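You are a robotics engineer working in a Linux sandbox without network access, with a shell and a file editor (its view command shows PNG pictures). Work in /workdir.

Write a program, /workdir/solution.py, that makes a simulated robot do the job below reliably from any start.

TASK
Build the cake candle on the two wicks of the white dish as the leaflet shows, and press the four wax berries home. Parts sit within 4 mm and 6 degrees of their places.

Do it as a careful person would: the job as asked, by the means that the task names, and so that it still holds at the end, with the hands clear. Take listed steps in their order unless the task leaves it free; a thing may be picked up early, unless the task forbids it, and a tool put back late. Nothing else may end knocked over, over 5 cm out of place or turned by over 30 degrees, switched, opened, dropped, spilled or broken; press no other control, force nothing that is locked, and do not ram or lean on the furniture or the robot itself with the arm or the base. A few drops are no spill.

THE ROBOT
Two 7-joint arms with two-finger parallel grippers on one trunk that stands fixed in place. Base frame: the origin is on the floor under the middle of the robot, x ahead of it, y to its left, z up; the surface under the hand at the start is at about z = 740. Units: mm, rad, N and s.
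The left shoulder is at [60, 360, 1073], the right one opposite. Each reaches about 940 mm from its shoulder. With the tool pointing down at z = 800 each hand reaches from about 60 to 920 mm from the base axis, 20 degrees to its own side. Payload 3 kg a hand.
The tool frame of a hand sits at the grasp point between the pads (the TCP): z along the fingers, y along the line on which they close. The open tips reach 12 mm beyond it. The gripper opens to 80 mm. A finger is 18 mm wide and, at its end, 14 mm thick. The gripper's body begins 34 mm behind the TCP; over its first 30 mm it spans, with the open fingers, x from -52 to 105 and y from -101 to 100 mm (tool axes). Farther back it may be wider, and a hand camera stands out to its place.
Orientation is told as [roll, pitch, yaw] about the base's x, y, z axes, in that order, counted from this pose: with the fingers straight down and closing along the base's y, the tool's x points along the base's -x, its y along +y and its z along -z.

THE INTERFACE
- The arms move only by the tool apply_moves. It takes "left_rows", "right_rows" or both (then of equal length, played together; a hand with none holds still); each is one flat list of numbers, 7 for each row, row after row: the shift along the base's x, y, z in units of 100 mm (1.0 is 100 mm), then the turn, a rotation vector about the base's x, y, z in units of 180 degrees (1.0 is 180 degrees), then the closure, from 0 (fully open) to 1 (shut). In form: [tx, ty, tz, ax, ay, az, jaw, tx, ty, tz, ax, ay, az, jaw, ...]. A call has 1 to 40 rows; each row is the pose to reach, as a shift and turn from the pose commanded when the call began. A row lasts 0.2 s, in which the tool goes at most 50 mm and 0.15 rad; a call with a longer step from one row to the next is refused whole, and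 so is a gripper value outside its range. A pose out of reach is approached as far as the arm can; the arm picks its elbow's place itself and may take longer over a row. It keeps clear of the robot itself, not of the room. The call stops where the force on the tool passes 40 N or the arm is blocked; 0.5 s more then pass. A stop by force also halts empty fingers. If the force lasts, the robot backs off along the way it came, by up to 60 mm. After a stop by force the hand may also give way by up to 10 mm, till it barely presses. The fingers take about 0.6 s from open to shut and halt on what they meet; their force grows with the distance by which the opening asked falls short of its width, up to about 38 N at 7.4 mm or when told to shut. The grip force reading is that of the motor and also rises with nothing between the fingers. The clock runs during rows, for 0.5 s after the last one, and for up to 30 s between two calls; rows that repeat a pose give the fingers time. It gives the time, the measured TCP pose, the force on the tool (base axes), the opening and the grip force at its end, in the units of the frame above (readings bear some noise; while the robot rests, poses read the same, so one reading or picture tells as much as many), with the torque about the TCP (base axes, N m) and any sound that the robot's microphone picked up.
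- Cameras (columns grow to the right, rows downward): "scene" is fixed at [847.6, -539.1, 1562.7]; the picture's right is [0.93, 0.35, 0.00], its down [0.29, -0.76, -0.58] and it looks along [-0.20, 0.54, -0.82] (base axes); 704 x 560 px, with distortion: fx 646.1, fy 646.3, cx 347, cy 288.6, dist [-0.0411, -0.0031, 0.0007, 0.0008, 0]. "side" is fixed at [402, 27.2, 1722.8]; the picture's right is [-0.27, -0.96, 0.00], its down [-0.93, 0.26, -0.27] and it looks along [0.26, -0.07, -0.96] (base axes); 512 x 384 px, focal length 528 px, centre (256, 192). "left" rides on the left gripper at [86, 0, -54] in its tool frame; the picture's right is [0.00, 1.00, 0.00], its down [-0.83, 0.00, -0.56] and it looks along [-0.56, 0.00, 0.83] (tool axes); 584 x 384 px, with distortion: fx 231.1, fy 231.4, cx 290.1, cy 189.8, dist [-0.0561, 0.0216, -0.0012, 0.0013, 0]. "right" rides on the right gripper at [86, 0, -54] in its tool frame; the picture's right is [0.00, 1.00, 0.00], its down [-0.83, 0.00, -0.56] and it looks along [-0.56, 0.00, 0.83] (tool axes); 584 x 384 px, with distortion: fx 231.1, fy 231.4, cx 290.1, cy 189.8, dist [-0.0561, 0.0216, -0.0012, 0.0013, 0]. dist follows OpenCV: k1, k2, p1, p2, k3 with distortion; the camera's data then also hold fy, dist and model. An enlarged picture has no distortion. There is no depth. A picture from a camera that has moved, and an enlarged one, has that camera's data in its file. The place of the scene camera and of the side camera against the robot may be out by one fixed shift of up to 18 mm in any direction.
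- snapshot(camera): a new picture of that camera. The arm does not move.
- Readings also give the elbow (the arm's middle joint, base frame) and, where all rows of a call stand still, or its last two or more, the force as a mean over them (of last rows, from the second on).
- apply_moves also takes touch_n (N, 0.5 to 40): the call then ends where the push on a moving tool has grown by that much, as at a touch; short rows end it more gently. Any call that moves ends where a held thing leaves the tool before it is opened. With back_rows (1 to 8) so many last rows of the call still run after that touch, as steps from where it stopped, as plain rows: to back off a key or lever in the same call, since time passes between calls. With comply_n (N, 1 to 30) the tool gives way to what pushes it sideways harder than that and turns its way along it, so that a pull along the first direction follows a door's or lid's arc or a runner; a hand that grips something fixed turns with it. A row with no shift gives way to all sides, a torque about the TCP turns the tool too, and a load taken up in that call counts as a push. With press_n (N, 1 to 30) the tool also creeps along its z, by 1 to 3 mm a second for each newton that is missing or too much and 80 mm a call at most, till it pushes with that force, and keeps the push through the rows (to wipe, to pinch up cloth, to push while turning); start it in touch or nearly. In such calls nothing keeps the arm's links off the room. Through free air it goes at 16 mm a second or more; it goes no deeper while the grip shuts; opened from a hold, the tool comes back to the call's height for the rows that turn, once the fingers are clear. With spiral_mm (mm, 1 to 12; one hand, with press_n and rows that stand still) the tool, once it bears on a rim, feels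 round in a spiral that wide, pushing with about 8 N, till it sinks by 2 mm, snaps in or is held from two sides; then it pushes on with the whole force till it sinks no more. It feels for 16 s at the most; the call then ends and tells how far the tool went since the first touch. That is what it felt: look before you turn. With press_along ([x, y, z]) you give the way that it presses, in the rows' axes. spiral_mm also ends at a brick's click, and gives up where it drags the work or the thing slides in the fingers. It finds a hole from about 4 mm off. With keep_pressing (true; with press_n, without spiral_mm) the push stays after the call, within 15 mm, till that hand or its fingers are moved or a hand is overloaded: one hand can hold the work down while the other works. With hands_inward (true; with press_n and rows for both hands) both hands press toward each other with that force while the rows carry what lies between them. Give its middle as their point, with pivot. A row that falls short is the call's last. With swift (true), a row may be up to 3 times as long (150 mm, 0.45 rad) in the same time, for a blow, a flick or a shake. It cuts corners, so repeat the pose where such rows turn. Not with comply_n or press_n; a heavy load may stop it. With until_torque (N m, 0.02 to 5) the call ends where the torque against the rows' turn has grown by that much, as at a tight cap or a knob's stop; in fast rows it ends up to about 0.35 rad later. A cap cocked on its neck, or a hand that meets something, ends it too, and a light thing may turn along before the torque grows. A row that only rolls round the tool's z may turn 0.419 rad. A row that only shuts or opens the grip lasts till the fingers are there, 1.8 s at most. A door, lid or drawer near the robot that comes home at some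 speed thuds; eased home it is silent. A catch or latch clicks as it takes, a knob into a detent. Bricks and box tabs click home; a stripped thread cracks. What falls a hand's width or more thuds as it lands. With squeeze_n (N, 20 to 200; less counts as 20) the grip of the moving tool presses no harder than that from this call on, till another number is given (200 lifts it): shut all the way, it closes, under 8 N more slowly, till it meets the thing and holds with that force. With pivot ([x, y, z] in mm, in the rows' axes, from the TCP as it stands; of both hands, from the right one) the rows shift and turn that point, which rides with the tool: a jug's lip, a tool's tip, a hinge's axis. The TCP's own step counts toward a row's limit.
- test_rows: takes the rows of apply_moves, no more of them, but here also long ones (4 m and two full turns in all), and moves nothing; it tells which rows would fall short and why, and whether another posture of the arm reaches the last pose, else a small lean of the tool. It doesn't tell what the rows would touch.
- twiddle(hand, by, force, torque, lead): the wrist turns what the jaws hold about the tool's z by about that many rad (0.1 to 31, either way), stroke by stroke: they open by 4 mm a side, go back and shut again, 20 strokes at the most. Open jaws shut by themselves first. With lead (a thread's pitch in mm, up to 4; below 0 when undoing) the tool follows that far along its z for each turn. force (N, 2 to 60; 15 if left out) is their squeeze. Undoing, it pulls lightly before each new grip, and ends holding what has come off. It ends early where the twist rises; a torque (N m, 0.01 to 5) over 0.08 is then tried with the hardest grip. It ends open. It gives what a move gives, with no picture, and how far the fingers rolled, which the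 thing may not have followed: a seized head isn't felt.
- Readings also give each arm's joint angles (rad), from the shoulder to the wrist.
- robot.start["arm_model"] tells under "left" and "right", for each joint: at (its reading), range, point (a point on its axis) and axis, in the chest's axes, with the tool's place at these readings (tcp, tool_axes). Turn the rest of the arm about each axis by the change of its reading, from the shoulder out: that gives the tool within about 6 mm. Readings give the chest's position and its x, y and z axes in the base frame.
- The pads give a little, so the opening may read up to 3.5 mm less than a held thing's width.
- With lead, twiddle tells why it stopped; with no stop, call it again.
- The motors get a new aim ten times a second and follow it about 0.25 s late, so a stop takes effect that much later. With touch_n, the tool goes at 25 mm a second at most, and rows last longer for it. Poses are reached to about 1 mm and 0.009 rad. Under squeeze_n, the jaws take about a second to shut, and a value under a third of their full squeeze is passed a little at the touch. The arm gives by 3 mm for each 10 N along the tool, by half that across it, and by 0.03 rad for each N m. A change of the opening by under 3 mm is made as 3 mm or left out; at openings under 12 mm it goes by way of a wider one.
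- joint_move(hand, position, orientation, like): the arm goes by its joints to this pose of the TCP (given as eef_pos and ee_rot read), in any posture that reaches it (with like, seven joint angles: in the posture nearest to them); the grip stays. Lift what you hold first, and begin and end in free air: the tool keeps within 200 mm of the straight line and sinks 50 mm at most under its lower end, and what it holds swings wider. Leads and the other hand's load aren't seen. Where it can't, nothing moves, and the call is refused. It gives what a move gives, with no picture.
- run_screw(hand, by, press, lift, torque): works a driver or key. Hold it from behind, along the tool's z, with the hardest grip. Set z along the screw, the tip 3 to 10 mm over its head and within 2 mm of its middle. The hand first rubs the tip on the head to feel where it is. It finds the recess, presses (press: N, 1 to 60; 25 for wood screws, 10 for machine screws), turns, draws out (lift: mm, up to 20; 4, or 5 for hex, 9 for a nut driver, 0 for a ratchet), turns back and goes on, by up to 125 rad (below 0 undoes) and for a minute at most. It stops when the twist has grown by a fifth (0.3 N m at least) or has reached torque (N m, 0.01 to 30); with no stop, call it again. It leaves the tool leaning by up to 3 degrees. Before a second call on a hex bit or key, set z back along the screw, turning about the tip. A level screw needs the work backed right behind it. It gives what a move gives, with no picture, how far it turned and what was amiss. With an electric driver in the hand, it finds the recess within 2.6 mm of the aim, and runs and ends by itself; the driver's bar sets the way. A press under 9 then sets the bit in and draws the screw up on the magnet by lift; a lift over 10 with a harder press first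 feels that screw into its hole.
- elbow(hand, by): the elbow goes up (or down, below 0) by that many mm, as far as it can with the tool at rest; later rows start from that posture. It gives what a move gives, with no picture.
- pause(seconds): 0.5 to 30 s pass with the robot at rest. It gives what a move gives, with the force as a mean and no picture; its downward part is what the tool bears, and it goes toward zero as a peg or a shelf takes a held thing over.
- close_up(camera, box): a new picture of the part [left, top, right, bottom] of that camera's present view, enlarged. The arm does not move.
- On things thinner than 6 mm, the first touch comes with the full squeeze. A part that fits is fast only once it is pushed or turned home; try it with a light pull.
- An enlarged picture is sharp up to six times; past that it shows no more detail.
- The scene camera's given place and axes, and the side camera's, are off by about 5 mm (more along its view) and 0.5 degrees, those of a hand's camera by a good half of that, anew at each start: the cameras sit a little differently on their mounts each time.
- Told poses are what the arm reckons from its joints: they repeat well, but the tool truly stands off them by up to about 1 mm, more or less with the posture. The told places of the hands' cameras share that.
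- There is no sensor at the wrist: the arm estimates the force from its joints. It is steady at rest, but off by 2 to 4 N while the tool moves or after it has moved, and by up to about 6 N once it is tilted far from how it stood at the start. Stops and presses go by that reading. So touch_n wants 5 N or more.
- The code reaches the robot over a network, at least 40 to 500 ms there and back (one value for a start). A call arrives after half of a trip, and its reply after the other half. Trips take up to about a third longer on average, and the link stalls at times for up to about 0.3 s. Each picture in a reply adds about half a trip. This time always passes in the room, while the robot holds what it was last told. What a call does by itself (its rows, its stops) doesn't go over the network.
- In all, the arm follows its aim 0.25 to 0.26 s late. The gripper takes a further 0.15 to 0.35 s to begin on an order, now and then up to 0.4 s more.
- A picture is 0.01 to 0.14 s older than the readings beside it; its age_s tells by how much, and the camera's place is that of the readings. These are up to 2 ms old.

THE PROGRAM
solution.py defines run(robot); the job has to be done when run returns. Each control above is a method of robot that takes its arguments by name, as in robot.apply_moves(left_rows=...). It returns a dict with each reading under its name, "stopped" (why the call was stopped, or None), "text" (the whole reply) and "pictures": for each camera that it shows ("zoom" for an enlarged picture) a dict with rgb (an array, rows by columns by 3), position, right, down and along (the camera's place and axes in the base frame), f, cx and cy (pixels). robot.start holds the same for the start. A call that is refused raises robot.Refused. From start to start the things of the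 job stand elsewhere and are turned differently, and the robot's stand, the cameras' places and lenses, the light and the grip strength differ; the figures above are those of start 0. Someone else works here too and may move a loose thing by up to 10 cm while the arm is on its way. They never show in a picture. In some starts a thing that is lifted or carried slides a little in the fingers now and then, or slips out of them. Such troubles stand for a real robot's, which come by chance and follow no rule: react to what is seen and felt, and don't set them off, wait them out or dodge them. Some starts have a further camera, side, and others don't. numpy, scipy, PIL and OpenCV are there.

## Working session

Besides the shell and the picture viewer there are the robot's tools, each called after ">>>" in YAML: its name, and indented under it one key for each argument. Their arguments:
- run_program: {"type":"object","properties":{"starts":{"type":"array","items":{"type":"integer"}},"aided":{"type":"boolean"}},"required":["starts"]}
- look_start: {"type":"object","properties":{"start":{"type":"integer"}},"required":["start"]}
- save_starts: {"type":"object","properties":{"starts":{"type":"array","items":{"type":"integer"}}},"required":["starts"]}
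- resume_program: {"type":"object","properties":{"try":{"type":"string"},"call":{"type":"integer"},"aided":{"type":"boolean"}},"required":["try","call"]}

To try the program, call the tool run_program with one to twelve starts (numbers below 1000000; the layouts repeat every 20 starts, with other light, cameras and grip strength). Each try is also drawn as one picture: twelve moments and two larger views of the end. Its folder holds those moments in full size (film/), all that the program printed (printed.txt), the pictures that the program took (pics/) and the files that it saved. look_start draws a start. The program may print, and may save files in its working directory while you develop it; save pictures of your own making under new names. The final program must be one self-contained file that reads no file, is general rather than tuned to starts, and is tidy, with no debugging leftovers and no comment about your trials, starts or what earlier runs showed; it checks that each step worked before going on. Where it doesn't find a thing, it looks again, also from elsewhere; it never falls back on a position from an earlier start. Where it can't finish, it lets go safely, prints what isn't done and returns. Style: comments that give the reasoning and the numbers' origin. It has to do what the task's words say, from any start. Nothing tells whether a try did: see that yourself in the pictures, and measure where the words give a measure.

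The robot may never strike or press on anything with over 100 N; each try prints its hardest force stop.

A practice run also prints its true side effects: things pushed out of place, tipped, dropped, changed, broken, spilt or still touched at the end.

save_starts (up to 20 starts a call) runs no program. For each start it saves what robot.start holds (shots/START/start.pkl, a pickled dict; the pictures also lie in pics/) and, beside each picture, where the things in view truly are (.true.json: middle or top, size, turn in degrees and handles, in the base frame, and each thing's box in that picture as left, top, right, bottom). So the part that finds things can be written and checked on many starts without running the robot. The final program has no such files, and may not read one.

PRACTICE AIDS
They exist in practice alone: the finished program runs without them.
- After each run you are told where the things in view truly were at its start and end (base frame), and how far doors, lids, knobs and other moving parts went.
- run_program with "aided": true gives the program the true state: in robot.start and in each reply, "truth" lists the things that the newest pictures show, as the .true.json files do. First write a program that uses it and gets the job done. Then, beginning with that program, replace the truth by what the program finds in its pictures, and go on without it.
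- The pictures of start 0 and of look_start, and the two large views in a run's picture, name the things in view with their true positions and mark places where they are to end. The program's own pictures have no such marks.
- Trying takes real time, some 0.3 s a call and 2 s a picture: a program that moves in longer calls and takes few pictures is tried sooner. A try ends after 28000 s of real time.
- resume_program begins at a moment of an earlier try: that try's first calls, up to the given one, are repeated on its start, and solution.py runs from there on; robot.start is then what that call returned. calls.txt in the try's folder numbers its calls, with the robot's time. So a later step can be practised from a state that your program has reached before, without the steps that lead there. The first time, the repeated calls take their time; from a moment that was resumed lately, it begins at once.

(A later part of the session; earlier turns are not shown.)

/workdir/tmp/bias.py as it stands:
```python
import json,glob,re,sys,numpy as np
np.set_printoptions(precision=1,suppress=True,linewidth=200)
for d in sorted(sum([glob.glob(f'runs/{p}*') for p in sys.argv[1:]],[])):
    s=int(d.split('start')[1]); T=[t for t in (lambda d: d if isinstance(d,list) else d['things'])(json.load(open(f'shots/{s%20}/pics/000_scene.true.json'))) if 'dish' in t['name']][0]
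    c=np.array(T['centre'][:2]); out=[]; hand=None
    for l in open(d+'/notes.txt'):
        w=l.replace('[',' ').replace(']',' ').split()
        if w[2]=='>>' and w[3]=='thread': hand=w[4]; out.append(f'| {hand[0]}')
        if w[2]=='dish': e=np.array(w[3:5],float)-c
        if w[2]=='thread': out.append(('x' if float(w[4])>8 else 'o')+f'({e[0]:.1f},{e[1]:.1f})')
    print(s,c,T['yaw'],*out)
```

>>> run_program:
  starts: [70,71,74,84,89,80,81,82,83,87,88]

```text
start 70: the program ran to its end; ended at 976 s after 744 calls; force stops 0; side effects: none; picture: runs/042_start70/film.png
truly, at the start (base frame, mm): wicked cake dish middle [600.0, 48.0, 787.0], turned -89.0 degrees; brown wax sponge middle [653.0, 251.0, 747.0], turned 21.0 degrees; wax cream layer middle [469.0, -6.0, 745.0], turned 167.0 degrees; pink wax sponge middle [453.0, -112.0, 747.0], turned -9.0 degrees; wax cream layer middle [392.0, 258.0, 745.0], turned -87.0 degrees; yellow wax sponge middle [454.0, 107.0, 747.0], turned -42.0 degrees; green wax icing middle [613.0, -148.0, 746.0], turned 112.0 degrees; wax strawberry middle [760.0, 136.0, 750.0], turned 62.0 degrees; wax blackberry middle [471.0, 275.0, 749.0], turned -74.0 degrees; wax blackberry middle [735.0, -101.0, 749.0], turned -159.0 degrees; wax strawberry middle [514.0, 278.0, 750.0], turned -159.0 degrees; red tape gun middle [554.0, 425.0, 769.0], turned 0.0 degrees; unwicked tin middle [662.0, -308.0, 753.0], turned -90.0 degrees; unwicked tin middle [570.0, -308.0, 753.0], turned -90.0 degrees; wick bar middle [767.0, -288.0, 745.0], turned 0.0 degrees; wick bar middle [767.0, -336.0, 745.0], turned 0.0 degrees
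truly, at the end (base frame, mm): wicked cake dish middle [601.0, 47.0, 787.0], turned -90.0 degrees; brown wax sponge middle [601.0, 48.0, 756.0], turned -90.0 degrees; wax cream layer middle [602.0, 47.0, 768.0], turned 90.0 degrees; pink wax sponge middle [601.0, 48.0, 780.0], turned 90.0 degrees; wax cream layer middle [602.0, 47.0, 792.0], turned -90.0 degrees; yellow wax sponge middle [602.0, 47.0, 804.0], turned -90.0 degrees; green wax icing middle [601.0, 46.0, 816.0], turned 90.0 degrees; wax strawberry middle [601.0, -2.0, 829.0], turned -136.0 degrees; wax blackberry middle [601.0, 59.0, 827.0], turned -105.0 degrees; wax blackberry middle [601.0, 33.0, 827.0], turned -74.0 degrees; wax strawberry middle [601.0, 94.0, 829.0], turned -120.0 degrees; red tape gun middle [554.0, 425.0, 769.0], turned 0.0 degrees; unwicked tin middle [570.0, -400.0, 753.0], turned -90.0 degrees; unwicked tin middle [570.0, -308.0, 753.0], turned -90.0 degrees; unwicked tin middle [662.0, -400.0, 753.0], turned -90.0 degrees; unwicked tin middle [662.0, -308.0, 753.0], turned -90.0 degrees
truly, parts that move: brown carton right wall turns from 90 (shut) to 0 (open) degrees: 2 at the start, 2 to 2 on the way, 2 at the end; brown carton right bottom flap turns from 90 (shut) to 0 (open) degrees: -0 at the start, -0 to -0 on the way, -0 at the end; brown carton back wall turns from 90 (shut) to 0 (open) degrees: 178 at the start, 178 to 178 on the way, 178 at the end; brown carton back bottom flap turns from 90 (shut) to 0 (open) degrees: 0 at the start, 0 to 0 on the way, 0 at the end
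The cake candle is built and its berries are home.

start 71: the program ran to its end; ended at 819 s after 644 calls; force stops 0; side effects: none; picture: runs/042_start71/film.png
truly, at the start (base frame, mm): wicked cake dish middle [602.0, -98.0, 787.0], turned -94.0 degrees; brown wax sponge middle [701.0, 109.0, 747.0], turned -123.0 degrees; wax cream layer middle [448.0, -189.0, 745.0], turned 1.0 degrees; pink wax sponge middle [476.0, -267.0, 747.0], turned 4.0 degrees; wax cream layer middle [474.0, 51.0, 745.0], turned 0.0 degrees; yellow wax sponge middle [473.0, 140.0, 747.0], turned 4.0 degrees; green wax icing middle [687.0, -290.0, 746.0], turned 121.0 degrees; wax strawberry middle [499.0, -106.0, 750.0], turned 88.0 degrees; wax blackberry middle [599.0, 60.0, 749.0], turned 100.0 degrees; wax blackberry middle [743.0, -52.0, 749.0], turned 43.0 degrees; wax strawberry middle [498.0, -3.0, 750.0], turned 85.0 degrees; red tape gun middle [553.0, 276.0, 769.0], turned 0.0 degrees; unwicked tin middle [570.0, -458.0, 753.0], turned -90.0 degrees; unwicked tin middle [662.0, -458.0, 753.0], turned -90.0 degrees; unwicked tin middle [570.0, -550.0, 753.0], turned -90.0 degrees; berry block middle [690.0, -65.0, 748.0], turned -90.0 degrees
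truly, at the end (base frame, mm): wicked cake dish middle [602.0, -98.0, 787.0], turned -94.0 degrees; brown wax sponge middle [602.0, -98.0, 756.0], turned 87.0 degrees; wax cream layer middle [603.0, -98.0, 768.0], turned -94.0 degrees; pink wax sponge middle [602.0, -98.0, 780.0], turned -95.0 degrees; wax cream layer middle [602.0, -98.0, 792.0], turned 86.0 degrees; yellow wax sponge middle [603.0, -98.0, 804.0], turned 86.0 degrees; green wax icing middle [602.0, -98.0, 816.0], turned 88.0 degrees; wax strawberry middle [601.0, -146.0, 829.0], turned -140.0 degrees; wax blackberry middle [603.0, -85.0, 827.0], turned 89.0 degrees; wax blackberry middle [602.0, -111.0, 827.0], turned 74.0 degrees; wax strawberry middle [604.0, -50.0, 829.0], turned 55.0 degrees; brown carton back wall middle [520.0, 485.0, 750.0], turned to 178.0 degrees (shut 90.0, open 0.0); brown carton back bottom flap middle [436.0, 485.0, 750.0], turned to 0.0 degrees (shut 90.0, open 0.0); unwicked tin middle [570.0, -458.0, 753.0], turned -90.0 degrees; red tape gun middle [553.0, 276.0, 769.0], turned 0.0 degrees; brown carton back top flap middle [604.0, 485.0, 750.0], turned to 0.0 degrees (shut 90.0, open 0.0)
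truly, parts that move: brown carton back wall turns from 90 (shut) to 0 (open) degrees: 178 at the start, 178 to 178 on the way, 178 at the end; brown carton back bottom flap turns from 90 (shut) to 0 (open) degrees: 0 at the start, 0 to 0 on the way, 0 at the end; brown carton right wall turns from 90 (shut) to 0 (open) degrees: 2 at the start, 2 to 2 on the way, 2 at the end; brown carton back top flap turns from 90 (shut) to 0 (open) degrees: 0 at the start, 0 to 0 on the way, 0 at the end; brown carton right top flap turns from 90 (shut) to 0 (open) degrees: -0 at the start, -0 to -0 on the way, -0 at the end; brown carton right bottom flap turns from 90 (shut) to 0 (open) degrees: -0 at the start, -0 to -0 on the way, -0 at the end
The cake candle is built and its berries are home.

start 74: the program ran to its end; ended at 1400 s after 1090 calls; force stops 0; side effects: none; picture: runs/042_start74/film.png
truly, at the start (base frame, mm): wicked cake dish middle [635.0, 35.0, 787.0], turned -90.0 degrees; brown wax sponge middle [693.0, 227.0, 747.0], turned 153.0 degrees; wax cream layer middle [762.0, -189.0, 745.0], turned -136.0 degrees; pink wax sponge middle [566.0, -127.0, 747.0], turned 101.0 degrees; wax cream layer middle [537.0, 163.0, 745.0], turned -1.0 degrees; yellow wax sponge middle [530.0, 253.0, 747.0], turned -15.0 degrees; green wax icing middle [498.0, 18.0, 746.0], turned 162.0 degrees; wax strawberry middle [548.0, 94.0, 750.0], turned -143.0 degrees; wax blackberry middle [742.0, -89.0, 749.0], turned -29.0 degrees; wax blackberry middle [833.0, -99.0, 749.0], turned -127.0 degrees; wax strawberry middle [790.0, 45.0, 750.0], turned 7.0 degrees; red tape gun middle [603.0, 376.0, 769.0], turned 0.0 degrees; unwicked tin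 middle [620.0, -358.0, 753.0], turned -90.0 degrees; berry block middle [740.0, 35.0, 748.0], turned -90.0 degrees; cake candle leaflet middle [926.0, 120.0, 873.0], turned -93.0 degrees; unwicked tin middle [712.0, -358.0, 753.0], turned -90.0 degrees
truly, at the end (base frame, mm): wicked cake dish middle [636.0, 35.0, 787.0], turned -90.0 degrees; brown wax sponge middle [637.0, 35.0, 756.0], turned 90.0 degrees; wax cream layer middle [636.0, 35.0, 792.0], turned -91.0 degrees; pink wax sponge middle [637.0, 35.0, 780.0], turned 90.0 degrees; wax cream layer middle [636.0, 34.0, 768.0], turned 89.0 degrees; yellow wax sponge middle [637.0, 35.0, 804.0], turned -91.0 degrees; green wax icing middle [636.0, 34.0, 816.0], turned -90.0 degrees; wax strawberry middle [636.0, -14.0, 829.0], turned -135.0 degrees; wax blackberry middle [636.0, 21.0, 827.0], turned -98.0 degrees; wax blackberry middle [636.0, 47.0, 827.0], turned 16.0 degrees; wax strawberry middle [635.0, 82.0, 829.0], turned -121.0 degrees; red tape gun middle [603.0, 376.0, 769.0], turned 0.0 degrees; unwicked tin middle [620.0, -450.0, 753.0], turned -90.0 degrees; unwicked tin middle [620.0, -358.0, 753.0], turned -90.0 degrees; brown carton back bottom flap middle [486.0, 585.0, 750.0], turned to 0.0 degrees (shut 90.0, open 0.0); brown carton back wall middle [570.0, 585.0, 750.0], turned to 178.0 degrees (shut 90.0, open 0.0)
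truly, parts that move: brown carton back bottom flap turns from 90 (shut) to 0 (open) degrees: 0 at the start, 0 to 0 on the way, 0 at the end; brown carton right wall turns from 90 (shut) to 0 (open) degrees: 2 at the start, 2 to 2 on the way, 2 at the end; brown carton right bottom flap turns from 90 (shut) to 0 (open) degrees: -0 at the start, -0 to -0 on the way, -0 at the end; brown carton right top flap turns from 90 (shut) to 0 (open) degrees: -0 at the start, -0 to -0 on the way, -0 at the end; brown carton back wall turns from 90 (shut) to 0 (open) degrees: 178 at the start, 178 to 178 on the way, 178 at the end; brown carton back top flap turns from 90 (shut) to 0 (open) degrees: 0 at the start, 0 to 0 on the way, 0 at the end
Starting afresh: there is no room to take the blackberry.
The cake candle is built and its berries are home.

start 84: the program ran to its end; ended at 1075 s after 819 calls; force stops 0; side effects: none; picture: runs/042_start84/film.png
truly, at the start (base frame, mm): wicked cake dish middle [647.0, -22.0, 787.0], turned -91.0 degrees; brown wax sponge middle [771.0, 161.0, 747.0], turned -90.0 degrees; wax cream layer middle [521.0, -149.0, 745.0], turned -8.0 degrees; pink wax sponge middle [543.0, -253.0, 747.0], turned -27.0 degrees; wax cream layer middle [548.0, 173.0, 745.0], turned -85.0 degrees; yellow wax sponge middle [465.0, -7.0, 747.0], turned -63.0 degrees; green wax icing middle [708.0, -201.0, 746.0], turned -177.0 degrees; wax strawberry middle [561.0, 59.0, 750.0], turned 103.0 degrees; wax blackberry middle [634.0, 103.0, 749.0], turned 118.0 degrees; wax blackberry middle [432.0, -127.0, 749.0], turned -75.0 degrees; wax strawberry middle [684.0, -139.0, 750.0], turned 4.0 degrees; red tape gun middle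 [604.0, 325.0, 769.0], turned 0.0 degrees; unwicked tin middle [620.0, -408.0, 753.0], turned -90.0 degrees; unwicked tin middle [712.0, -408.0, 753.0], turned -90.0 degrees; unwicked tin middle [620.0, -500.0, 753.0], turned -90.0 degrees; unwicked tin middle [712.0, -500.0, 753.0], turned -90.0 degrees
truly, at the end (base frame, mm): wicked cake dish middle [648.0, -22.0, 787.0], turned -91.0 degrees; brown wax sponge middle [648.0, -22.0, 756.0], turned -90.0 degrees; wax cream layer middle [649.0, -22.0, 768.0], turned 89.0 degrees; pink wax sponge middle [649.0, -22.0, 780.0], turned -91.0 degrees; wax cream layer middle [649.0, -22.0, 792.0], turned -91.0 degrees; yellow wax sponge middle [649.0, -22.0, 804.0], turned -91.0 degrees; green wax icing middle [648.0, -22.0, 816.0], turned -90.0 degrees; wax strawberry middle [648.0, 26.0, 829.0], turned 44.0 degrees; wax blackberry middle [649.0, -35.0, 827.0], turned 164.0 degrees; wax blackberry middle [648.0, -9.0, 827.0], turned -78.0 degrees; wax strawberry middle [649.0, -70.0, 829.0], turned -122.0 degrees; brown carton right bottom flap middle [490.0, 505.0, 744.0], turned to -0.0 degrees (shut 90.0, open 0.0); brown carton back bottom flap middle [486.0, 535.0, 750.0], turned to 0.0 degrees (shut 90.0, open 0.0); brown carton right wall middle [570.0, 505.0, 744.0], turned to 2.0 degrees (shut 90.0, open 0.0); red tape gun middle [604.0, 325.0, 769.0], turned 0.0 degrees; unwicked tin middle [620.0, -408.0, 753.0], turned -90.0 degrees
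truly, parts that move: brown carton right bottom flap turns from 90 (shut) to 0 (open) degrees: -0 at the start, -0 to -0 on the way, -0 at the end; brown carton back bottom flap turns from 90 (shut) to 0 (open) degrees: 0 at the start, 0 to 0 on the way, 0 at the end; brown carton right wall turns from 90 (shut) to 0 (open) degrees: 2 at the start, 2 to 2 on the way, 2 at the end; brown carton right top flap turns from 90 (shut) to 0 (open) degrees: -0 at the start, -0 to -0 on the way, -0 at the end; brown carton back wall turns from 90 (shut) to 0 (open) degrees: 178 at the start, 178 to 178 on the way, 178 at the end
Starting afresh: the right hand fell short by 0 mm and 0.00 rad (stopped in row 3 (right hand): the held thing left the tool; the commanded pose is now the measured one).
Starting afresh: the right hand fell short by 1 mm and 0.01 rad (stopped in row 3 (right hand): the held thing left the tool; the commanded pose is now the measured one).
Starting afresh: the blackberry is not where it was.
The cake candle is built and its berries are home.

start 89: the program ran to its end; ended at 1252 s after 922 calls; force stops 1, the hardest at 40 N; side effects: none; picture: runs/042_start89/film.png
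truly, at the start (base frame, mm): wicked cake dish middle [528.0, -181.0, 787.0], turned -89.0 degrees; brown wax sponge middle [669.0, 235.0, 747.0], turned 25.0 degrees; wax cream layer middle [509.0, 44.0, 745.0], turned -104.0 degrees; pink wax sponge middle [408.0, -193.0, 747.0], turned 85.0 degrees; wax cream layer middle [502.0, 187.0, 745.0], turned 7.0 degrees; yellow wax sponge middle [506.0, 266.0, 747.0], turned 0.0 degrees; green wax icing middle [638.0, -43.0, 746.0], turned 80.0 degrees; wax strawberry middle [704.0, -160.0, 750.0], turned -1.0 degrees; wax blackberry middle [810.0, 145.0, 749.0], turned -90.0 degrees; wax blackberry middle [802.0, -27.0, 749.0], turned -82.0 degrees; wax strawberry middle [739.0, -82.0, 750.0], turned -91.0 degrees; unwicked tin middle [620.0, -358.0, 753.0], turned -90.0 degrees; red tape gun middle [604.0, 375.0, 769.0], turned 0.0 degrees; unwicked tin middle [712.0, -358.0, 753.0], turned -90.0 degrees; unwicked tin middle [620.0, -450.0, 753.0], turned -90.0 degrees; unwicked tin middle [712.0, -450.0, 753.0], turned -90.0 degrees
truly, at the end (base frame, mm): wicked cake dish middle [527.0, -182.0, 787.0], turned -88.0 degrees; brown wax sponge middle [528.0, -182.0, 756.0], turned 92.0 degrees; wax cream layer middle [526.0, -182.0, 768.0], turned -88.0 degrees; pink wax sponge middle [526.0, -183.0, 780.0], turned 92.0 degrees; wax cream layer middle [526.0, -182.0, 792.0], turned -88.0 degrees; yellow wax sponge middle [526.0, -183.0, 804.0], turned 92.0 degrees; green wax icing middle [527.0, -183.0, 816.0], turned 91.0 degrees; wax strawberry middle [528.0, -231.0, 829.0], turned 75.0 degrees; wax blackberry middle [527.0, -170.0, 827.0], turned -73.0 degrees; wax blackberry middle [527.0, -196.0, 827.0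], turned -73.0 degrees; wax strawberry middle [526.0, -135.0, 829.0], turned -137.0 degrees; red tape gun middle [604.0, 375.0, 769.0], turned 0.0 degrees; unwicked tin middle [620.0, -450.0, 753.0], turned -90.0 degrees; unwicked tin middle [620.0, -358.0, 753.0], turned -90.0 degrees; brown carton back bottom flap middle [486.0, 585.0, 750.0], turned to 0.0 degrees (shut 90.0, open 0.0); unwicked tin middle [712.0, -450.0, 753.0], turned -90.0 degrees
truly, parts that move: brown carton right bottom flap turns from 90 (shut) to 0 (open) degrees: -0 at the start, -0 to -0 on the way, -0 at the end; brown carton back bottom flap turns from 90 (shut) to 0 (open) degrees: 0 at the start, 0 to 0 on the way, 0 at the end; brown carton right wall turns from 90 (shut) to 0 (open) degrees: 2 at the start, 2 to 2 on the way, 2 at the end; brown carton right top flap turns from 90 (shut) to 0 (open) degrees: -0 at the start, -0 to -0 on the way, -0 at the end; brown carton back wall turns from 90 (shut) to 0 (open) degrees: 178 at the start, 178 to 178 on the way, 178 at the end
Starting afresh: the left hand fell short by 1 mm and 0.00 rad (stopped in row 4 (left hand): the held thing left the tool; the commanded pose is now the measured one).
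Starting afresh: the right hand fell short by 66 mm and 1.93 rad (stopped in row 14 (right hand): the held thing left the tool; the commanded pose is now the measured one).
Starting afresh: the left hand fell short by 0 mm and 0.01 rad (stopped in row 8 (left hand): the held thing left the tool; the commanded pose is now the measured one).
The cake candle is built and its berries are home.

start 80: the program ran to its end; ended at 985 s after 755 calls; force stops 1, the hardest at 40 N; side effects: none; picture: runs/042_start80/film.png
truly, at the start (base frame, mm): wicked cake dish middle [635.0, -15.0, 787.0], turned -90.0 degrees; brown wax sponge middle [675.0, 143.0, 747.0], turned -164.0 degrees; wax cream layer middle [677.0, -152.0, 745.0], turned -174.0 degrees; pink wax sponge middle [466.0, -216.0, 747.0], turned -151.0 degrees; wax cream layer middle [454.0, -44.0, 745.0], turned -114.0 degrees; yellow wax sponge middle [528.0, 162.0, 747.0], turned 119.0 degrees; green wax icing middle [681.0, -266.0, 746.0], turned 72.0 degrees; wax strawberry middle [831.0, 9.0, 750.0], turned 8.0 degrees; wax blackberry middle [775.0, 60.0, 749.0], turned -116.0 degrees; wax blackberry middle [770.0, -212.0, 749.0], turned 177.0 degrees; wax strawberry middle [838.0, -196.0, 750.0], turned -179.0 degrees; red tape gun middle [604.0, 325.0, 769.0], turned 0.0 degrees; unwicked tin middle [620.0, -408.0, 753.0], turned -90.0 degrees; unwicked tin middle [712.0, -408.0, 753.0], turned -90.0 degrees; unwicked tin middle [620.0, -500.0, 753.0], turned -90.0 degrees; berry block middle [740.0, -15.0, 748.0], turned -90.0 degrees
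truly, at the end (base frame, mm): wicked cake dish middle [636.0, -15.0, 787.0], turned -90.0 degrees; brown wax sponge middle [635.0, -15.0, 756.0], turned 89.0 degrees; wax cream layer middle [636.0, -16.0, 768.0], turned 90.0 degrees; pink wax sponge middle [636.0, -15.0, 780.0], turned 90.0 degrees; wax cream layer middle [635.0, -15.0, 792.0], turned -91.0 degrees; yellow wax sponge middle [635.0, -16.0, 804.0], turned 90.0 degrees; green wax icing middle [636.0, -15.0, 816.0], turned 88.0 degrees; wax strawberry middle [634.0, -63.0, 829.0], turned 73.0 degrees; wax blackberry middle [635.0, -28.0, 827.0], turned -93.0 degrees; wax blackberry middle [636.0, -2.0, 827.0], turned -102.0 degrees; wax strawberry middle [638.0, 33.0, 829.0], turned -128.0 degrees; brown carton right bottom flap middle [490.0, 505.0, 744.0], turned to -0.0 degrees (shut 90.0, open 0.0); brown carton back bottom flap middle [486.0, 535.0, 750.0], turned to 0.0 degrees (shut 90.0, open 0.0); brown carton right wall middle [570.0, 505.0, 744.0], turned to 2.0 degrees (shut 90.0, open 0.0); red tape gun middle [604.0, 325.0, 769.0], turned 0.0 degrees; unwicked tin middle [620.0, -408.0, 753.0], turned -90.0 degrees
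truly, parts that move: brown carton right bottom flap turns from 90 (shut) to 0 (open) degrees: -0 at the start, -0 to -0 on the way, -0 at the end; brown carton back bottom flap turns from 90 (shut) to 0 (open) degrees: 0 at the start, 0 to 0 on the way, 0 at the end; brown carton right wall turns from 90 (shut) to 0 (open) degrees: 2 at the start, 2 to 2 on the way, 2 at the end; brown carton right top flap turns from 90 (shut) to 0 (open) degrees: -0 at the start, -0 to -0 on the way, -0 at the end; brown carton back wall turns from 90 (shut) to 0 (open) degrees: 178 at the start, 178 to 178 on the way, 178 at the end
The cake candle is built and its berries are home.

start 81: the program ran to its end; ended at 1060 s after 888 calls; force stops 0; side effects: none; picture: runs/042_start81/film.png
truly, at the start (base frame, mm): wicked cake dish middle [691.0, -63.0, 787.0], turned -86.0 degrees; brown wax sponge middle [783.0, 109.0, 747.0], turned -153.0 degrees; wax cream layer middle [558.0, -184.0, 745.0], turned 162.0 degrees; pink wax sponge middle [504.0, -310.0, 747.0], turned -127.0 degrees; wax cream layer middle [533.0, -52.0, 745.0], turned 136.0 degrees; yellow wax sponge middle [543.0, 92.0, 747.0], turned 36.0 degrees; green wax icing middle [817.0, -283.0, 746.0], turned -61.0 degrees; wax strawberry middle [676.0, -185.0, 750.0], turned 92.0 degrees; wax blackberry middle [860.0, -16.0, 749.0], turned 172.0 degrees; wax blackberry middle [617.0, -117.0, 749.0], turned 67.0 degrees; wax strawberry middle [695.0, -276.0, 750.0], turned -172.0 degrees; red tape gun middle [654.0, 275.0, 769.0], turned 0.0 degrees; unwicked tin middle [670.0, -458.0, 753.0], turned -90.0 degrees
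truly, at the end (base frame, mm): wicked cake dish middle [692.0, -62.0, 787.0], turned -87.0 degrees; brown wax sponge middle [691.0, -61.0, 756.0], turned 93.0 degrees; wax cream layer middle [692.0, -61.0, 792.0], turned -87.0 degrees; pink wax sponge middle [692.0, -61.0, 780.0], turned -87.0 degrees; wax cream layer middle [692.0, -61.0, 768.0], turned 93.0 degrees; yellow wax sponge middle [692.0, -61.0, 804.0], turned 93.0 degrees; green wax icing middle [692.0, -62.0, 816.0], turned -87.0 degrees; wax strawberry middle [695.0, -110.0, 829.0], turned -132.0 degrees; wax blackberry middle [692.0, -49.0, 827.0], turned -101.0 degrees; wax blackberry middle [693.0, -75.0, 827.0], turned 107.0 degrees; wax strawberry middle [690.0, -14.0, 829.0], turned -104.0 degrees; brown carton back bottom flap middle [536.0, 485.0, 750.0], turned to 0.0 degrees (shut 90.0, open 0.0); brown carton right bottom flap middle [540.0, 455.0, 744.0], turned to -0.0 degrees (shut 90.0, open 0.0); brown carton back wall middle [620.0, 485.0, 750.0], turned to 178.0 degrees (shut 90.0, open 0.0); brown carton right wall middle [620.0, 455.0, 744.0], turned to 2.0 degrees (shut 90.0, open 0.0); unwicked tin middle [670.0, -458.0, 753.0], turned -90.0 degrees
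truly, parts that move: brown carton back bottom flap turns from 90 (shut) to 0 (open) degrees: 0 at the start, 0 to 0 on the way, 0 at the end; brown carton right bottom flap turns from 90 (shut) to 0 (open) degrees: -0 at the start, -0 to -0 on the way, -0 at the end; brown carton back wall turns from 90 (shut) to 0 (open) degrees: 178 at the start, 178 to 178 on the way, 178 at the end; brown carton right wall turns from 90 (shut) to 0 (open) degrees: 2 at the start, 2 to 2 on the way, 2 at the end; brown carton right top flap turns from 90 (shut) to 0 (open) degrees: -0 at the start, -0 to -0 on the way, -0 at the end
The cake candle is built and its berries are home.

start 82: the program ran to its end; ended at 818 s after 594 calls; force stops 0; side effects: none; picture: runs/042_start82/film.png
truly, at the start (base frame, mm): wicked cake dish middle [651.0, 140.0, 787.0], turned -89.0 degrees; brown wax sponge middle [640.0, 327.0, 747.0], turned -171.0 degrees; wax cream layer middle [514.0, 35.0, 745.0], turned -163.0 degrees; pink wax sponge middle [435.0, -98.0, 747.0], turned 56.0 degrees; wax cream layer middle [524.0, 176.0, 745.0], turned -102.0 degrees; yellow wax sponge middle [479.0, 328.0, 747.0], turned -61.0 degrees; green wax icing middle [656.0, -113.0, 746.0], turned 6.0 degrees; wax strawberry middle [438.0, 201.0, 750.0], turned 108.0 degrees; wax blackberry middle [796.0, 76.0, 749.0], turned -13.0 degrees; wax blackberry middle [814.0, 277.0, 749.0], turned -3.0 degrees; wax strawberry middle [647.0, 0.0, 750.0], turned -34.0 degrees; red tape gun middle [604.0, 475.0, 769.0], turned 0.0 degrees; unwicked tin middle [620.0, -258.0, 753.0], turned -90.0 degrees; unwicked tin middle [712.0, -258.0, 753.0], turned -90.0 degrees; unwicked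 tin middle [620.0, -350.0, 753.0], turned -90.0 degrees; unwicked tin middle [712.0, -350.0, 753.0], turned -90.0 degrees
truly, at the end (base frame, mm): wicked cake dish middle [651.0, 140.0, 787.0], turned -89.0 degrees; brown wax sponge middle [651.0, 139.0, 756.0], turned 91.0 degrees; wax cream layer middle [651.0, 140.0, 792.0], turned 92.0 degrees; pink wax sponge middle [652.0, 141.0, 780.0], turned 91.0 degrees; wax cream layer middle [652.0, 141.0, 768.0], turned -88.0 degrees; yellow wax sponge middle [651.0, 140.0, 804.0], turned -88.0 degrees; green wax icing middle [651.0, 141.0, 816.0], turned -89.0 degrees; wax strawberry middle [650.0, 189.0, 829.0], turned 47.0 degrees; wax blackberry middle [652.0, 128.0, 827.0], turned 92.0 degrees; wax blackberry middle [651.0, 154.0, 827.0], turned 106.0 degrees; wax strawberry middle [653.0, 93.0, 829.0], turned 62.0 degrees; red tape gun middle [604.0, 475.0, 769.0], turned 0.0 degrees; unwicked tin middle [620.0, -350.0, 753.0], turned -90.0 degrees; unwicked tin middle [620.0, -258.0, 753.0], turned -90.0 degrees; unwicked tin middle [712.0, -350.0, 753.0], turned -90.0 degrees; brown carton back bottom flap middle [486.0, 685.0, 750.0], turned to 0.0 degrees (shut 90.0, open 0.0)
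truly, parts that move: brown carton right bottom flap turns from 90 (shut) to 0 (open) degrees: -0 at the start, -0 to -0 on the way, -0 at the end; brown carton back bottom flap turns from 90 (shut) to 0 (open) degrees: 0 at the start, 0 to 0 on the way, 0 at the end; brown carton back top flap turns from 90 (shut) to 0 (open) degrees: 0 at the start, 0 to 0 on the way, 0 at the end
The cake candle is built and its berries are home.

start 83: the program ran to its end; ended at 958 s after 739 calls; force stops 0; side effects: none; picture: runs/042_start83/film.png
truly, at the start (base frame, mm): wicked cake dish middle [604.0, 75.0, 787.0], turned -92.0 degrees; brown wax sponge middle [690.0, 267.0, 747.0], turned -77.0 degrees; wax cream layer middle [465.0, -36.0, 745.0], turned -3.0 degrees; pink wax sponge middle [445.0, -122.0, 747.0], turned -1.0 degrees; wax cream layer middle [476.0, 171.0, 745.0], turned 132.0 degrees; yellow wax sponge middle [430.0, 303.0, 747.0], turned 1.0 degrees; green wax icing middle [652.0, -76.0, 746.0], turned 172.0 degrees; wax strawberry middle [472.0, 233.0, 750.0], turned 77.0 degrees; wax blackberry middle [506.0, 28.0, 749.0], turned 179.0 degrees; wax blackberry middle [403.0, 39.0, 749.0], turned 131.0 degrees; wax strawberry middle [773.0, 75.0, 750.0], turned -12.0 degrees; red tape gun middle [553.0, 426.0, 769.0], turned 0.0 degrees; unwicked tin middle [570.0, -308.0, 753.0], turned -90.0 degrees; unwicked tin middle [662.0, -308.0, 753.0], turned -90.0 degrees; wick bar middle [767.0, -288.0, 745.0], turned 0.0 degrees; unwicked tin middle [570.0, -400.0, 753.0], turned -90.0 degrees
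truly, at the end (base frame, mm): wicked cake dish middle [604.0, 76.0, 787.0], turned -92.0 degrees; brown wax sponge middle [604.0, 76.0, 756.0], turned -92.0 degrees; wax cream layer middle [604.0, 75.0, 792.0], turned -92.0 degrees; pink wax sponge middle [603.0, 76.0, 780.0], turned -92.0 degrees; wax cream layer middle [603.0, 76.0, 768.0], turned 88.0 degrees; yellow wax sponge middle [603.0, 75.0, 804.0], turned 88.0 degrees; green wax icing middle [604.0, 77.0, 816.0], turned 87.0 degrees; wax strawberry middle [607.0, 125.0, 829.0], turned 41.0 degrees; wax blackberry middle [603.0, 64.0, 827.0], turned 85.0 degrees; wax blackberry middle [605.0, 90.0, 827.0], turned 86.0 degrees; wax strawberry middle [601.0, 29.0, 829.0], turned -124.0 degrees; red tape gun middle [553.0, 426.0, 769.0], turned 0.0 degrees; unwicked tin middle [570.0, -400.0, 753.0], turned -90.0 degrees; unwicked tin middle [570.0, -308.0, 753.0], turned -90.0 degrees; unwicked tin middle [662.0, -400.0, 753.0], turned -90.0 degrees; unwicked tin middle [662.0, -308.0, 753.0], turned -90.0 degrees
truly, parts that move: brown carton right wall turns from 90 (shut) to 0 (open) degrees: 2 at the start, 2 to 2 on the way, 2 at the end; brown carton right bottom flap turns from 90 (shut) to 0 (open) degrees: -0 at the start, -0 to -0 on the way, -0 at the end; brown carton back wall turns from 90 (shut) to 0 (open) degrees: 178 at the start, 178 to 178 on the way, 178 at the end; brown carton back bottom flap turns from 90 (shut) to 0 (open) degrees: 0 at the start, 0 to 0 on the way, 0 at the end; brown carton back top flap turns from 90 (shut) to 0 (open) degrees: 0 at the start, 0 to 0 on the way, 0 at the end
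Starting afresh: the brown is not where it was.
Starting afresh: the dish is not where it was.
The cake candle is built and its berries are home.

start 87: the program ran to its end; ended at 961 s after 614 calls; force stops 0; side effects: none; picture: runs/042_start87/film.png
truly, at the start (base frame, mm): wicked cake dish middle [649.0, 135.0, 787.0], turned -85.0 degrees; brown wax sponge middle [748.0, 340.0, 747.0], turned 138.0 degrees; wax cream layer middle [509.0, 87.0, 745.0], turned 4.0 degrees; pink wax sponge middle [487.0, -20.0, 747.0], turned 157.0 degrees; wax cream layer middle [474.0, 309.0, 745.0], turned 60.0 degrees; yellow wax sponge middle [589.0, 316.0, 747.0], turned -78.0 degrees; green wax icing middle [763.0, -22.0, 746.0], turned 147.0 degrees; wax strawberry middle [796.0, 66.0, 750.0], turned -141.0 degrees; wax blackberry middle [465.0, 185.0, 749.0], turned 172.0 degrees; wax blackberry middle [644.0, -54.0, 749.0], turned -107.0 degrees; wax strawberry middle [765.0, 253.0, 750.0], turned -19.0 degrees; red tape gun middle [604.0, 475.0, 769.0], turned 0.0 degrees; unwicked tin middle [620.0, -258.0, 753.0], turned -90.0 degrees; brown carton right bottom flap middle [490.0, 655.0, 744.0], turned to -0.0 degrees (shut 90.0, open 0.0); brown carton right wall middle [570.0, 655.0, 744.0], turned to 2.0 degrees (shut 90.0, open 0.0)
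truly, at the end (base frame, mm): wicked cake dish middle [649.0, 136.0, 787.0], turned -85.0 degrees; brown wax sponge middle [649.0, 137.0, 756.0], turned 94.0 degrees; wax cream layer middle [650.0, 135.0, 768.0], turned -85.0 degrees; pink wax sponge middle [649.0, 136.0, 780.0], turned -84.0 degrees; wax cream layer middle [650.0, 136.0, 792.0], turned 96.0 degrees; yellow wax sponge middle [649.0, 136.0, 804.0], turned -84.0 degrees; green wax icing middle [649.0, 137.0, 816.0], turned -84.0 degrees; wax strawberry middle [654.0, 89.0, 829.0], turned 49.0 degrees; wax blackberry middle [650.0, 124.0, 827.0], turned -83.0 degrees; wax blackberry middle [648.0, 150.0, 827.0], turned 112.0 degrees; wax strawberry middle [644.0, 185.0, 829.0], turned 67.0 degrees; red tape gun middle [604.0, 475.0, 769.0], turned 0.0 degrees; unwicked tin middle [620.0, -350.0, 753.0], turned -90.0 degrees; unwicked tin middle [620.0, -258.0, 753.0], turned -90.0 degrees; brown carton right bottom flap middle [490.0, 655.0, 744.0], turned to -0.0 degrees (shut 90.0, open 0.0); unwicked tin middle [712.0, -350.0, 753.0], turned -90.0 degrees
truly, parts that move: brown carton right bottom flap turns from 90 (shut) to 0 (open) degrees: -0 at the start, -0 to -0 on the way, -0 at the end; brown carton right wall turns from 90 (shut) to 0 (open) degrees: 2 at the start, 2 to 2 on the way, 2 at the end; brown carton back bottom flap turns from 90 (shut) to 0 (open) degrees: 0 at the start, 0 to 0 on the way, 0 at the end; brown carton back wall turns from 90 (shut) to 0 (open) degrees: 178 at the start, 178 to 178 on the way, 178 at the end; brown carton right top flap turns from 90 (shut) to 0 (open) degrees: -0 at the start, -0 to -0 on the way, -0 at the end
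The cake candle is built and its berries are home.

start 88: the program ran to its end; ended at 911 s after 713 calls; force stops 0; side effects: none; picture: runs/042_start88/film.png
truly, at the start (base frame, mm): wicked cake dish middle [589.0, 65.0, 787.0], turned -87.0 degrees; brown wax sponge middle [601.0, 222.0, 747.0], turned 19.0 degrees; wax cream layer middle [447.0, -55.0, 745.0], turned -179.0 degrees; pink wax sponge middle [498.0, -174.0, 747.0], turned -84.0 degrees; wax cream layer middle [436.0, 137.0, 745.0], turned -129.0 degrees; yellow wax sponge middle [430.0, 248.0, 747.0], turned -7.0 degrees; green wax icing middle [673.0, -136.0, 746.0], turned 32.0 degrees; wax strawberry middle [444.0, 87.0, 750.0], turned -74.0 degrees; wax blackberry middle [731.0, -22.0, 749.0], turned -77.0 degrees; wax blackberry middle [704.0, 258.0, 749.0], turned 83.0 degrees; wax strawberry middle [499.0, 36.0, 750.0], turned -27.0 degrees; red tape gun middle [553.0, 376.0, 769.0], turned 0.0 degrees; berry block middle [690.0, 35.0, 748.0], turned -90.0 degrees; cake candle leaflet middle [866.0, 44.0, 873.0], turned -92.0 degrees; unwicked tin middle [662.0, -358.0, 753.0], turned -90.0 degrees; unwicked tin middle [570.0, -358.0, 753.0], turned -90.0 degrees
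truly, at the end (base frame, mm): wicked cake dish middle [590.0, 65.0, 787.0], turned -87.0 degrees; brown wax sponge middle [589.0, 65.0, 756.0], turned -87.0 degrees; wax cream layer middle [590.0, 64.0, 792.0], turned 93.0 degrees; pink wax sponge middle [590.0, 64.0, 780.0], turned -87.0 degrees; wax cream layer middle [591.0, 64.0, 768.0], turned -87.0 degrees; yellow wax sponge middle [590.0, 64.0, 804.0], turned -87.0 degrees; green wax icing middle [590.0, 64.0, 816.0], turned 92.0 degrees; wax strawberry middle [588.0, 112.0, 829.0], turned -41.0 degrees; wax blackberry middle [590.0, 51.0, 827.0], turned -73.0 degrees; wax blackberry middle [590.0, 77.0, 827.0], turned 107.0 degrees; wax strawberry middle [592.0, 16.0, 829.0], turned 65.0 degrees; red tape gun middle [553.0, 376.0, 769.0], turned 0.0 degrees; unwicked tin middle [570.0, -450.0, 753.0], turned -90.0 degrees; unwicked tin middle [570.0, -358.0, 753.0], turned -90.0 degrees; brown carton back wall middle [520.0, 585.0, 750.0], turned to 178.0 degrees (shut 90.0, open 0.0); brown carton back bottom flap middle [436.0, 585.0, 750.0], turned to 0.0 degrees (shut 90.0, open 0.0)
truly, parts that move: brown carton right wall turns from 90 (shut) to 0 (open) degrees: 2 at the start, 2 to 2 on the way, 2 at the end; brown carton right bottom flap turns from 90 (shut) to 0 (open) degrees: -0 at the start, -0 to -0 on the way, -0 at the end; brown carton right top flap turns from 90 (shut) to 0 (open) degrees: -0 at the start, -0 to -0 on the way, -0 at the end; brown carton back wall turns from 90 (shut) to 0 (open) degrees: 178 at the start, 178 to 178 on the way, 178 at the end; brown carton back bottom flap turns from 90 (shut) to 0 (open) degrees: 0 at the start, 0 to 0 on the way, 0 at the end
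The cake candle is built and its berries are home.
```

```bash
cd /workdir; python tmp/bias.py 042 | cut -c1-200 | sed 's/([^)]*)//g'; for d in runs/042*; do echo -n "$d "; grep -E ' insert [-0-9]|>> insert' $d/notes.txt | awk '{ if ($3==">>") printf("| %s: ", substr($5,1,1)); else printf("%s ", ($4>3)?"x":"o") } END {print ""}'; done; grep -n -i -E 'force|40' runs/042_start80/calls.txt | grep -v -E '^[0-9]+:[0-9]+ [0-9.]+ s [a-z_]+$' | head; grep -v -E '^[0-9]+ [0-9.]+ s [a-z_]+$' runs/042_start89/calls.txt runs/042_start80/calls.txt | cut -c1-250
```

```text
70 [599.  48.] -89.0 | l o | r o | l o | r o | r o | r o
71 [602. -98.] -94.0 | l o | l o | l o | r x x o | r o | r o
74 [635.  35.] -90.0 | l x x x x x x x o | r o | l o | r x o | l x x(3
80 [635. -15.] -90.0 | l o | r x x o | l o | l o | r x x o | r o
81 [691. -62.] -86.0 | l o | l o | r x x x o | l o | r x x x o | r o
82 [651. 141.] -89.0 | l o | l o | l o | l o | l o | l o
83 [604.  75.] -92.0 | l o | r o | l o | l o | r | l o | r o
84 [647. -22.] -91.0 | l o | l o | r o | r | r o | r o | r | r o
87 [649. 135.] -85.0 | l o | l o | l o | r o | l o | r x x o
88 [589.  65.] -87.0 | l o | r o | l o | l o | l o | r o
89 [ 528. -181.] -89.0 | l | l x o | l o | l o | r o | r o | r o
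runs/042_start70 | r: x o | r: x x x x x o | r: o | r: o 
runs/042_start71 | l: o | l: o | r: o | l: o 
runs/042_start74 | r: x x x o | l: o | r: x x x o | r: x x x o 
runs/042_start80 | r: x x o | r: o | l: o | r: x x o 
runs/042_start81 | l: o | r: x x x x x x x o | r: x x x x x o | r: x x x x x o 
runs/042_start82 | l: o | l: o | l: o | l: o 
runs/042_start83 | l: o | l: o | r: o | l: o 
runs/042_start84 | l: o | r: x x x x x x x o | r: o | l: o 
runs/042_start87 | r: o | l: o | l: o | l: o 
runs/042_start88 | r: o | l: o | l: o | r: o 
runs/042_start89 | r: x x x x o | r: o | l: o | l: | l: x o 
```

```bash
cd /workdir && for s in 70 74 81 84 89; do echo $s; grep -E ' insert [-0-9]|>> insert|inspect' runs/042_start$s/notes.txt | awk '/>> insert/{r=($5=="right")} r' | awk '$3=="inspect"{print "  peg",$(NF-3),$(NF-2),$(NF-1),$NF; next} $3=="insert"{print "   ",$4,$9,$10,$11,$12,$13; next} {print}' | tr '\n' ' ' | sed 's/[0-9]* c[0-9]* >> insert right/\n>>/g'; echo; done; grep -E 'held|dish|thread' runs/042_start74/notes.txt | head -28 | cut -c1-80
```

```text
70

>> -13.0   peg [-0.50 -0.16 21.0] 0.75     7.07 [0 0] [-0.06 0.44 8.06]   peg [-0.04 -0.16 20.5] 0.77     1.01 [0 0] [-0.86 -0.00 2.01] 
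>> 13.0   peg [-1.38 0.98 21.6] 0.90     7.88 [0 0] [0.16 0.66 8.87]   peg [-1.55 0.79 21.7] 0.84     6.85 [0 0] [-0.45 0.70 7.81]     8.12 [1.60 0.00] [1.66 0.48 9.11]     6.42 [-1.60 0.00] [-1.75 0.30 7.41]     8.11 [0.80 1.39] [1.25 1.59 9.12]     0.42 [-0.80 -1.39] [-0.56 -1.49 1.41] 
>> -48.0   peg [-1.73 0.01 22.9] 0.97     1.02 [0 0] [-0.27 -0.47 2.00] 
>> 48.0   peg [-0.95 -0.11 23.0] 0.97     1.48 [0 0] [-0.31 -0.09 2.49] 
74

>> -13.0   peg [-1.74 -0.11 22.5] 0.92     6.93 [0 0] [-0.44 0.42 7.92]   peg [-3.02 -0.59 22.5] 0.81     7.47 [0 0] [-0.41 0.50 8.46]     8.15 [1.60 0.00] [1.30 0.41 9.15]     0.77 [-1.60 0.00] [-2.01 0.71 1.76] 
>> -48.0   peg [-2.20 0.05 23.9] 0.95     6.12 [0 0] [-0.26 0.28 7.14]   peg [-2.67 -0.09 24.0] 0.96     6.60 [0 0] [-1.29 0.17 7.60]     7.90 [1.60 0.00] [1.86 -0.25 8.89]     0.97 [-1.60 0.00] [-2.44 0.37 1.98] 
>> 48.0   peg [-2.00 -0.62 22.2] 0.97     6.64 [0 0] [-0.62 0.00 7.63]   peg [-3.27 -0.38 21.9] 0.94     6.67 [0 0] [-0.67 0.26 7.66]     8.05 [1.60 0.00] [1.23 0.52 9.06]     0.57 [-1.60 0.00] [-1.50 0.23 1.57] 
81

>> 13.0   peg [0.88 1.11 21.9] 0.90     7.78 [0 0] [0.19 0.21 8.78]   peg [1.09 1.02 21.6] 0.92     8.78 [0 0] [0.62 0.55 9.76]     8.56 [1.60 0.00] [1.49 0.21 9.56]     8.57 [-1.60 0.00] [-2.19 0.53 9.56]     8.36 [0.80 1.39] [0.53 1.87 9.37]     6.34 [-0.80 -1.39] [-0.99 -1.54 7.37]     8.76 [-0.80 1.39] [-0.91 1.55 9.76]     0.94 [0.80 -1.39] [0.21 -1.32 1.96] 
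>> -48.0   peg [-1.11 0.33 22.5] 0.96     7.63 [0 0] [-0.38 -0.33 8.63]   peg [-1.04 0.30 22.5] 0.98     8.03 [0 0] [-0.15 -0.09 9.03]     8.73 [1.60 0.00] [1.83 -0.07 9.73]     8.03 [-1.60 0.00] [-1.64 -0.00 9.03]     8.70 [0.80 1.39] [1.40 1.75 9.72]     1.03 [-0.80 -1.39] [-0.87 -1.58 2.03] 
>> 48.0   peg [-0.77 0.50 22.7] 0.94     8.12 [0 0] [0.02 -0.09 9.11]   peg [-0.82 0.64 22.7] 0.93     7.99 [0 0] [-0.36 0.01 9.00]     8.92 [1.60 0.00] [1.21 0.22 9.91]     8.10 [-1.60 0.00] [-1.46 0.69 9.11]     8.81 [0.80 1.39] [0.13 1.37 9.80]     1.01 [-0.80 -1.39] [-0.87 -1.22 2.01] 
84

>> 13.0   peg [-1.52 0.13 23.0] 0.80     6.26 [0 0] [-0.62 -0.81 7.25]   peg [-1.55 0.14 20.6] 0.86     7.38 [0 0] [0.17 0.02 8.39]     8.39 [1.60 0.00] [0.98 0.23 9.39]     7.18 [-1.60 0.00] [-1.76 -0.11 8.19]     8.28 [0.80 1.39] [0.75 1.92 9.29]     6.09 [-0.80 -1.39] [-0.74 -0.89 7.09]     8.39 [-0.80 1.39] [-1.17 1.42 9.40]     0.58 [0.80 -1.39] [0.38 -1.87 1.59] 
>> -48.0   peg [-0.77 -0.19 23.6] 0.98     0.99 [0 0] [-0.36 0.00 2.00] 
89

>> -13.0   peg [-1.37 -0.18 23.1] 0.73     7.22 [0 0] [-0.52 -0.12 8.21]   peg [-1.38 0.11 23.3] 0.73     4.60 [0 0] [-0.42 1.15 5.58]     5.78 [1.60 0.00] [1.34 0.91 6.78]     7.28 [-1.60 0.00] [-1.16 0.60 8.28]     0.59 [0.80 1.39] [0.63 1.82 1.57] 
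>> 13.0   peg [-2.04 -1.18 22.2] 0.80     0.83 [0 0] [-0.93 0.35 1.83] 
11 c26 slab dish 1.35 [636.0 36.0]
11 c26 slab dish 1.42 [633.0 33.0]
12 c40 >> thread left
13 c44 held [-0.10 0.35 0.09] [-0.01 0.24 0.01] 0.98
13 c44 dish [634.9 34.3 740.0] [0.00 0.00] 0.00
14 c48 dish [638.0 33.5 739.9] [3.19 0.00] 0.99
14 c59 thread 39 46.2 [-0.60 2.20 1.10] [0 0] 0
15 c61 held [-0.02 0.05 0.04] [0.00 -0.02 0.03] 0.97
15 c61 dish [638.0 33.5 739.9] [0.00 0.00] 0.00
16 c65 dish [637.7 33.8 739.8] [0.45 0.00] 1.00
16 c70 thread 39 46.0 [-0.70 1.40 1.00] [1.60 0.00] 0
17 c72 held [-0.03 0.02 -0.01] [0.02 -0.05 -0.01] 0.96
17 c72 dish [637.7 33.8 739.8] [0.00 0.00] 0.00
18 c76 dish [637.9 33.5 739.7] [0.39 0.00] 1.00
18 c85 thread 39 47.8 [-0.10 0.90 1.50] [-1.60 0.00] 0
19 c87 held [-0.01 -0.01 0.06] [-0.01 -0.03 0.01] 0.96
19 c87 dish [637.9 33.5 739.7] [0.00 0.00] 0.00
20 c91 dish [637.2 33.3 739.6] [0.67 0.01] 1.00
20 c99 thread 39 45.0 [-2.80 0.50 -0.20] [0.80 1.39] 0
21 c101 held [0.07 0.02 0.00] [-0.00 0.02 -0.03] 0.98
21 c101 dish [637.2 33.3 739.6] [0.00 0.00] 0.00
22 c105 dish [637.3 33.3 739.5] [0.14 0.00] 1.00
22 c114 thread 39 47.9 [-1.70 1.40 1.20] [-0.80 -1.39] 0
23 c116 held [-0.09 -0.01 0.01] [0.00 -0.08 0.00] 0.95
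23 c116 dish [637.3 33.3 739.5] [0.00 0.00] 0.00
24 c120 dish [637.7 33.7 739.4] [0.55 0.01] 1.00
24 c132 thread 39 46.8 [-0.50 1.40 2.90] [-0.80 1.39] 0
25 c134 held [0.10 -0.01 0.01] [-0.00 0.06 0.02] 0.95
```

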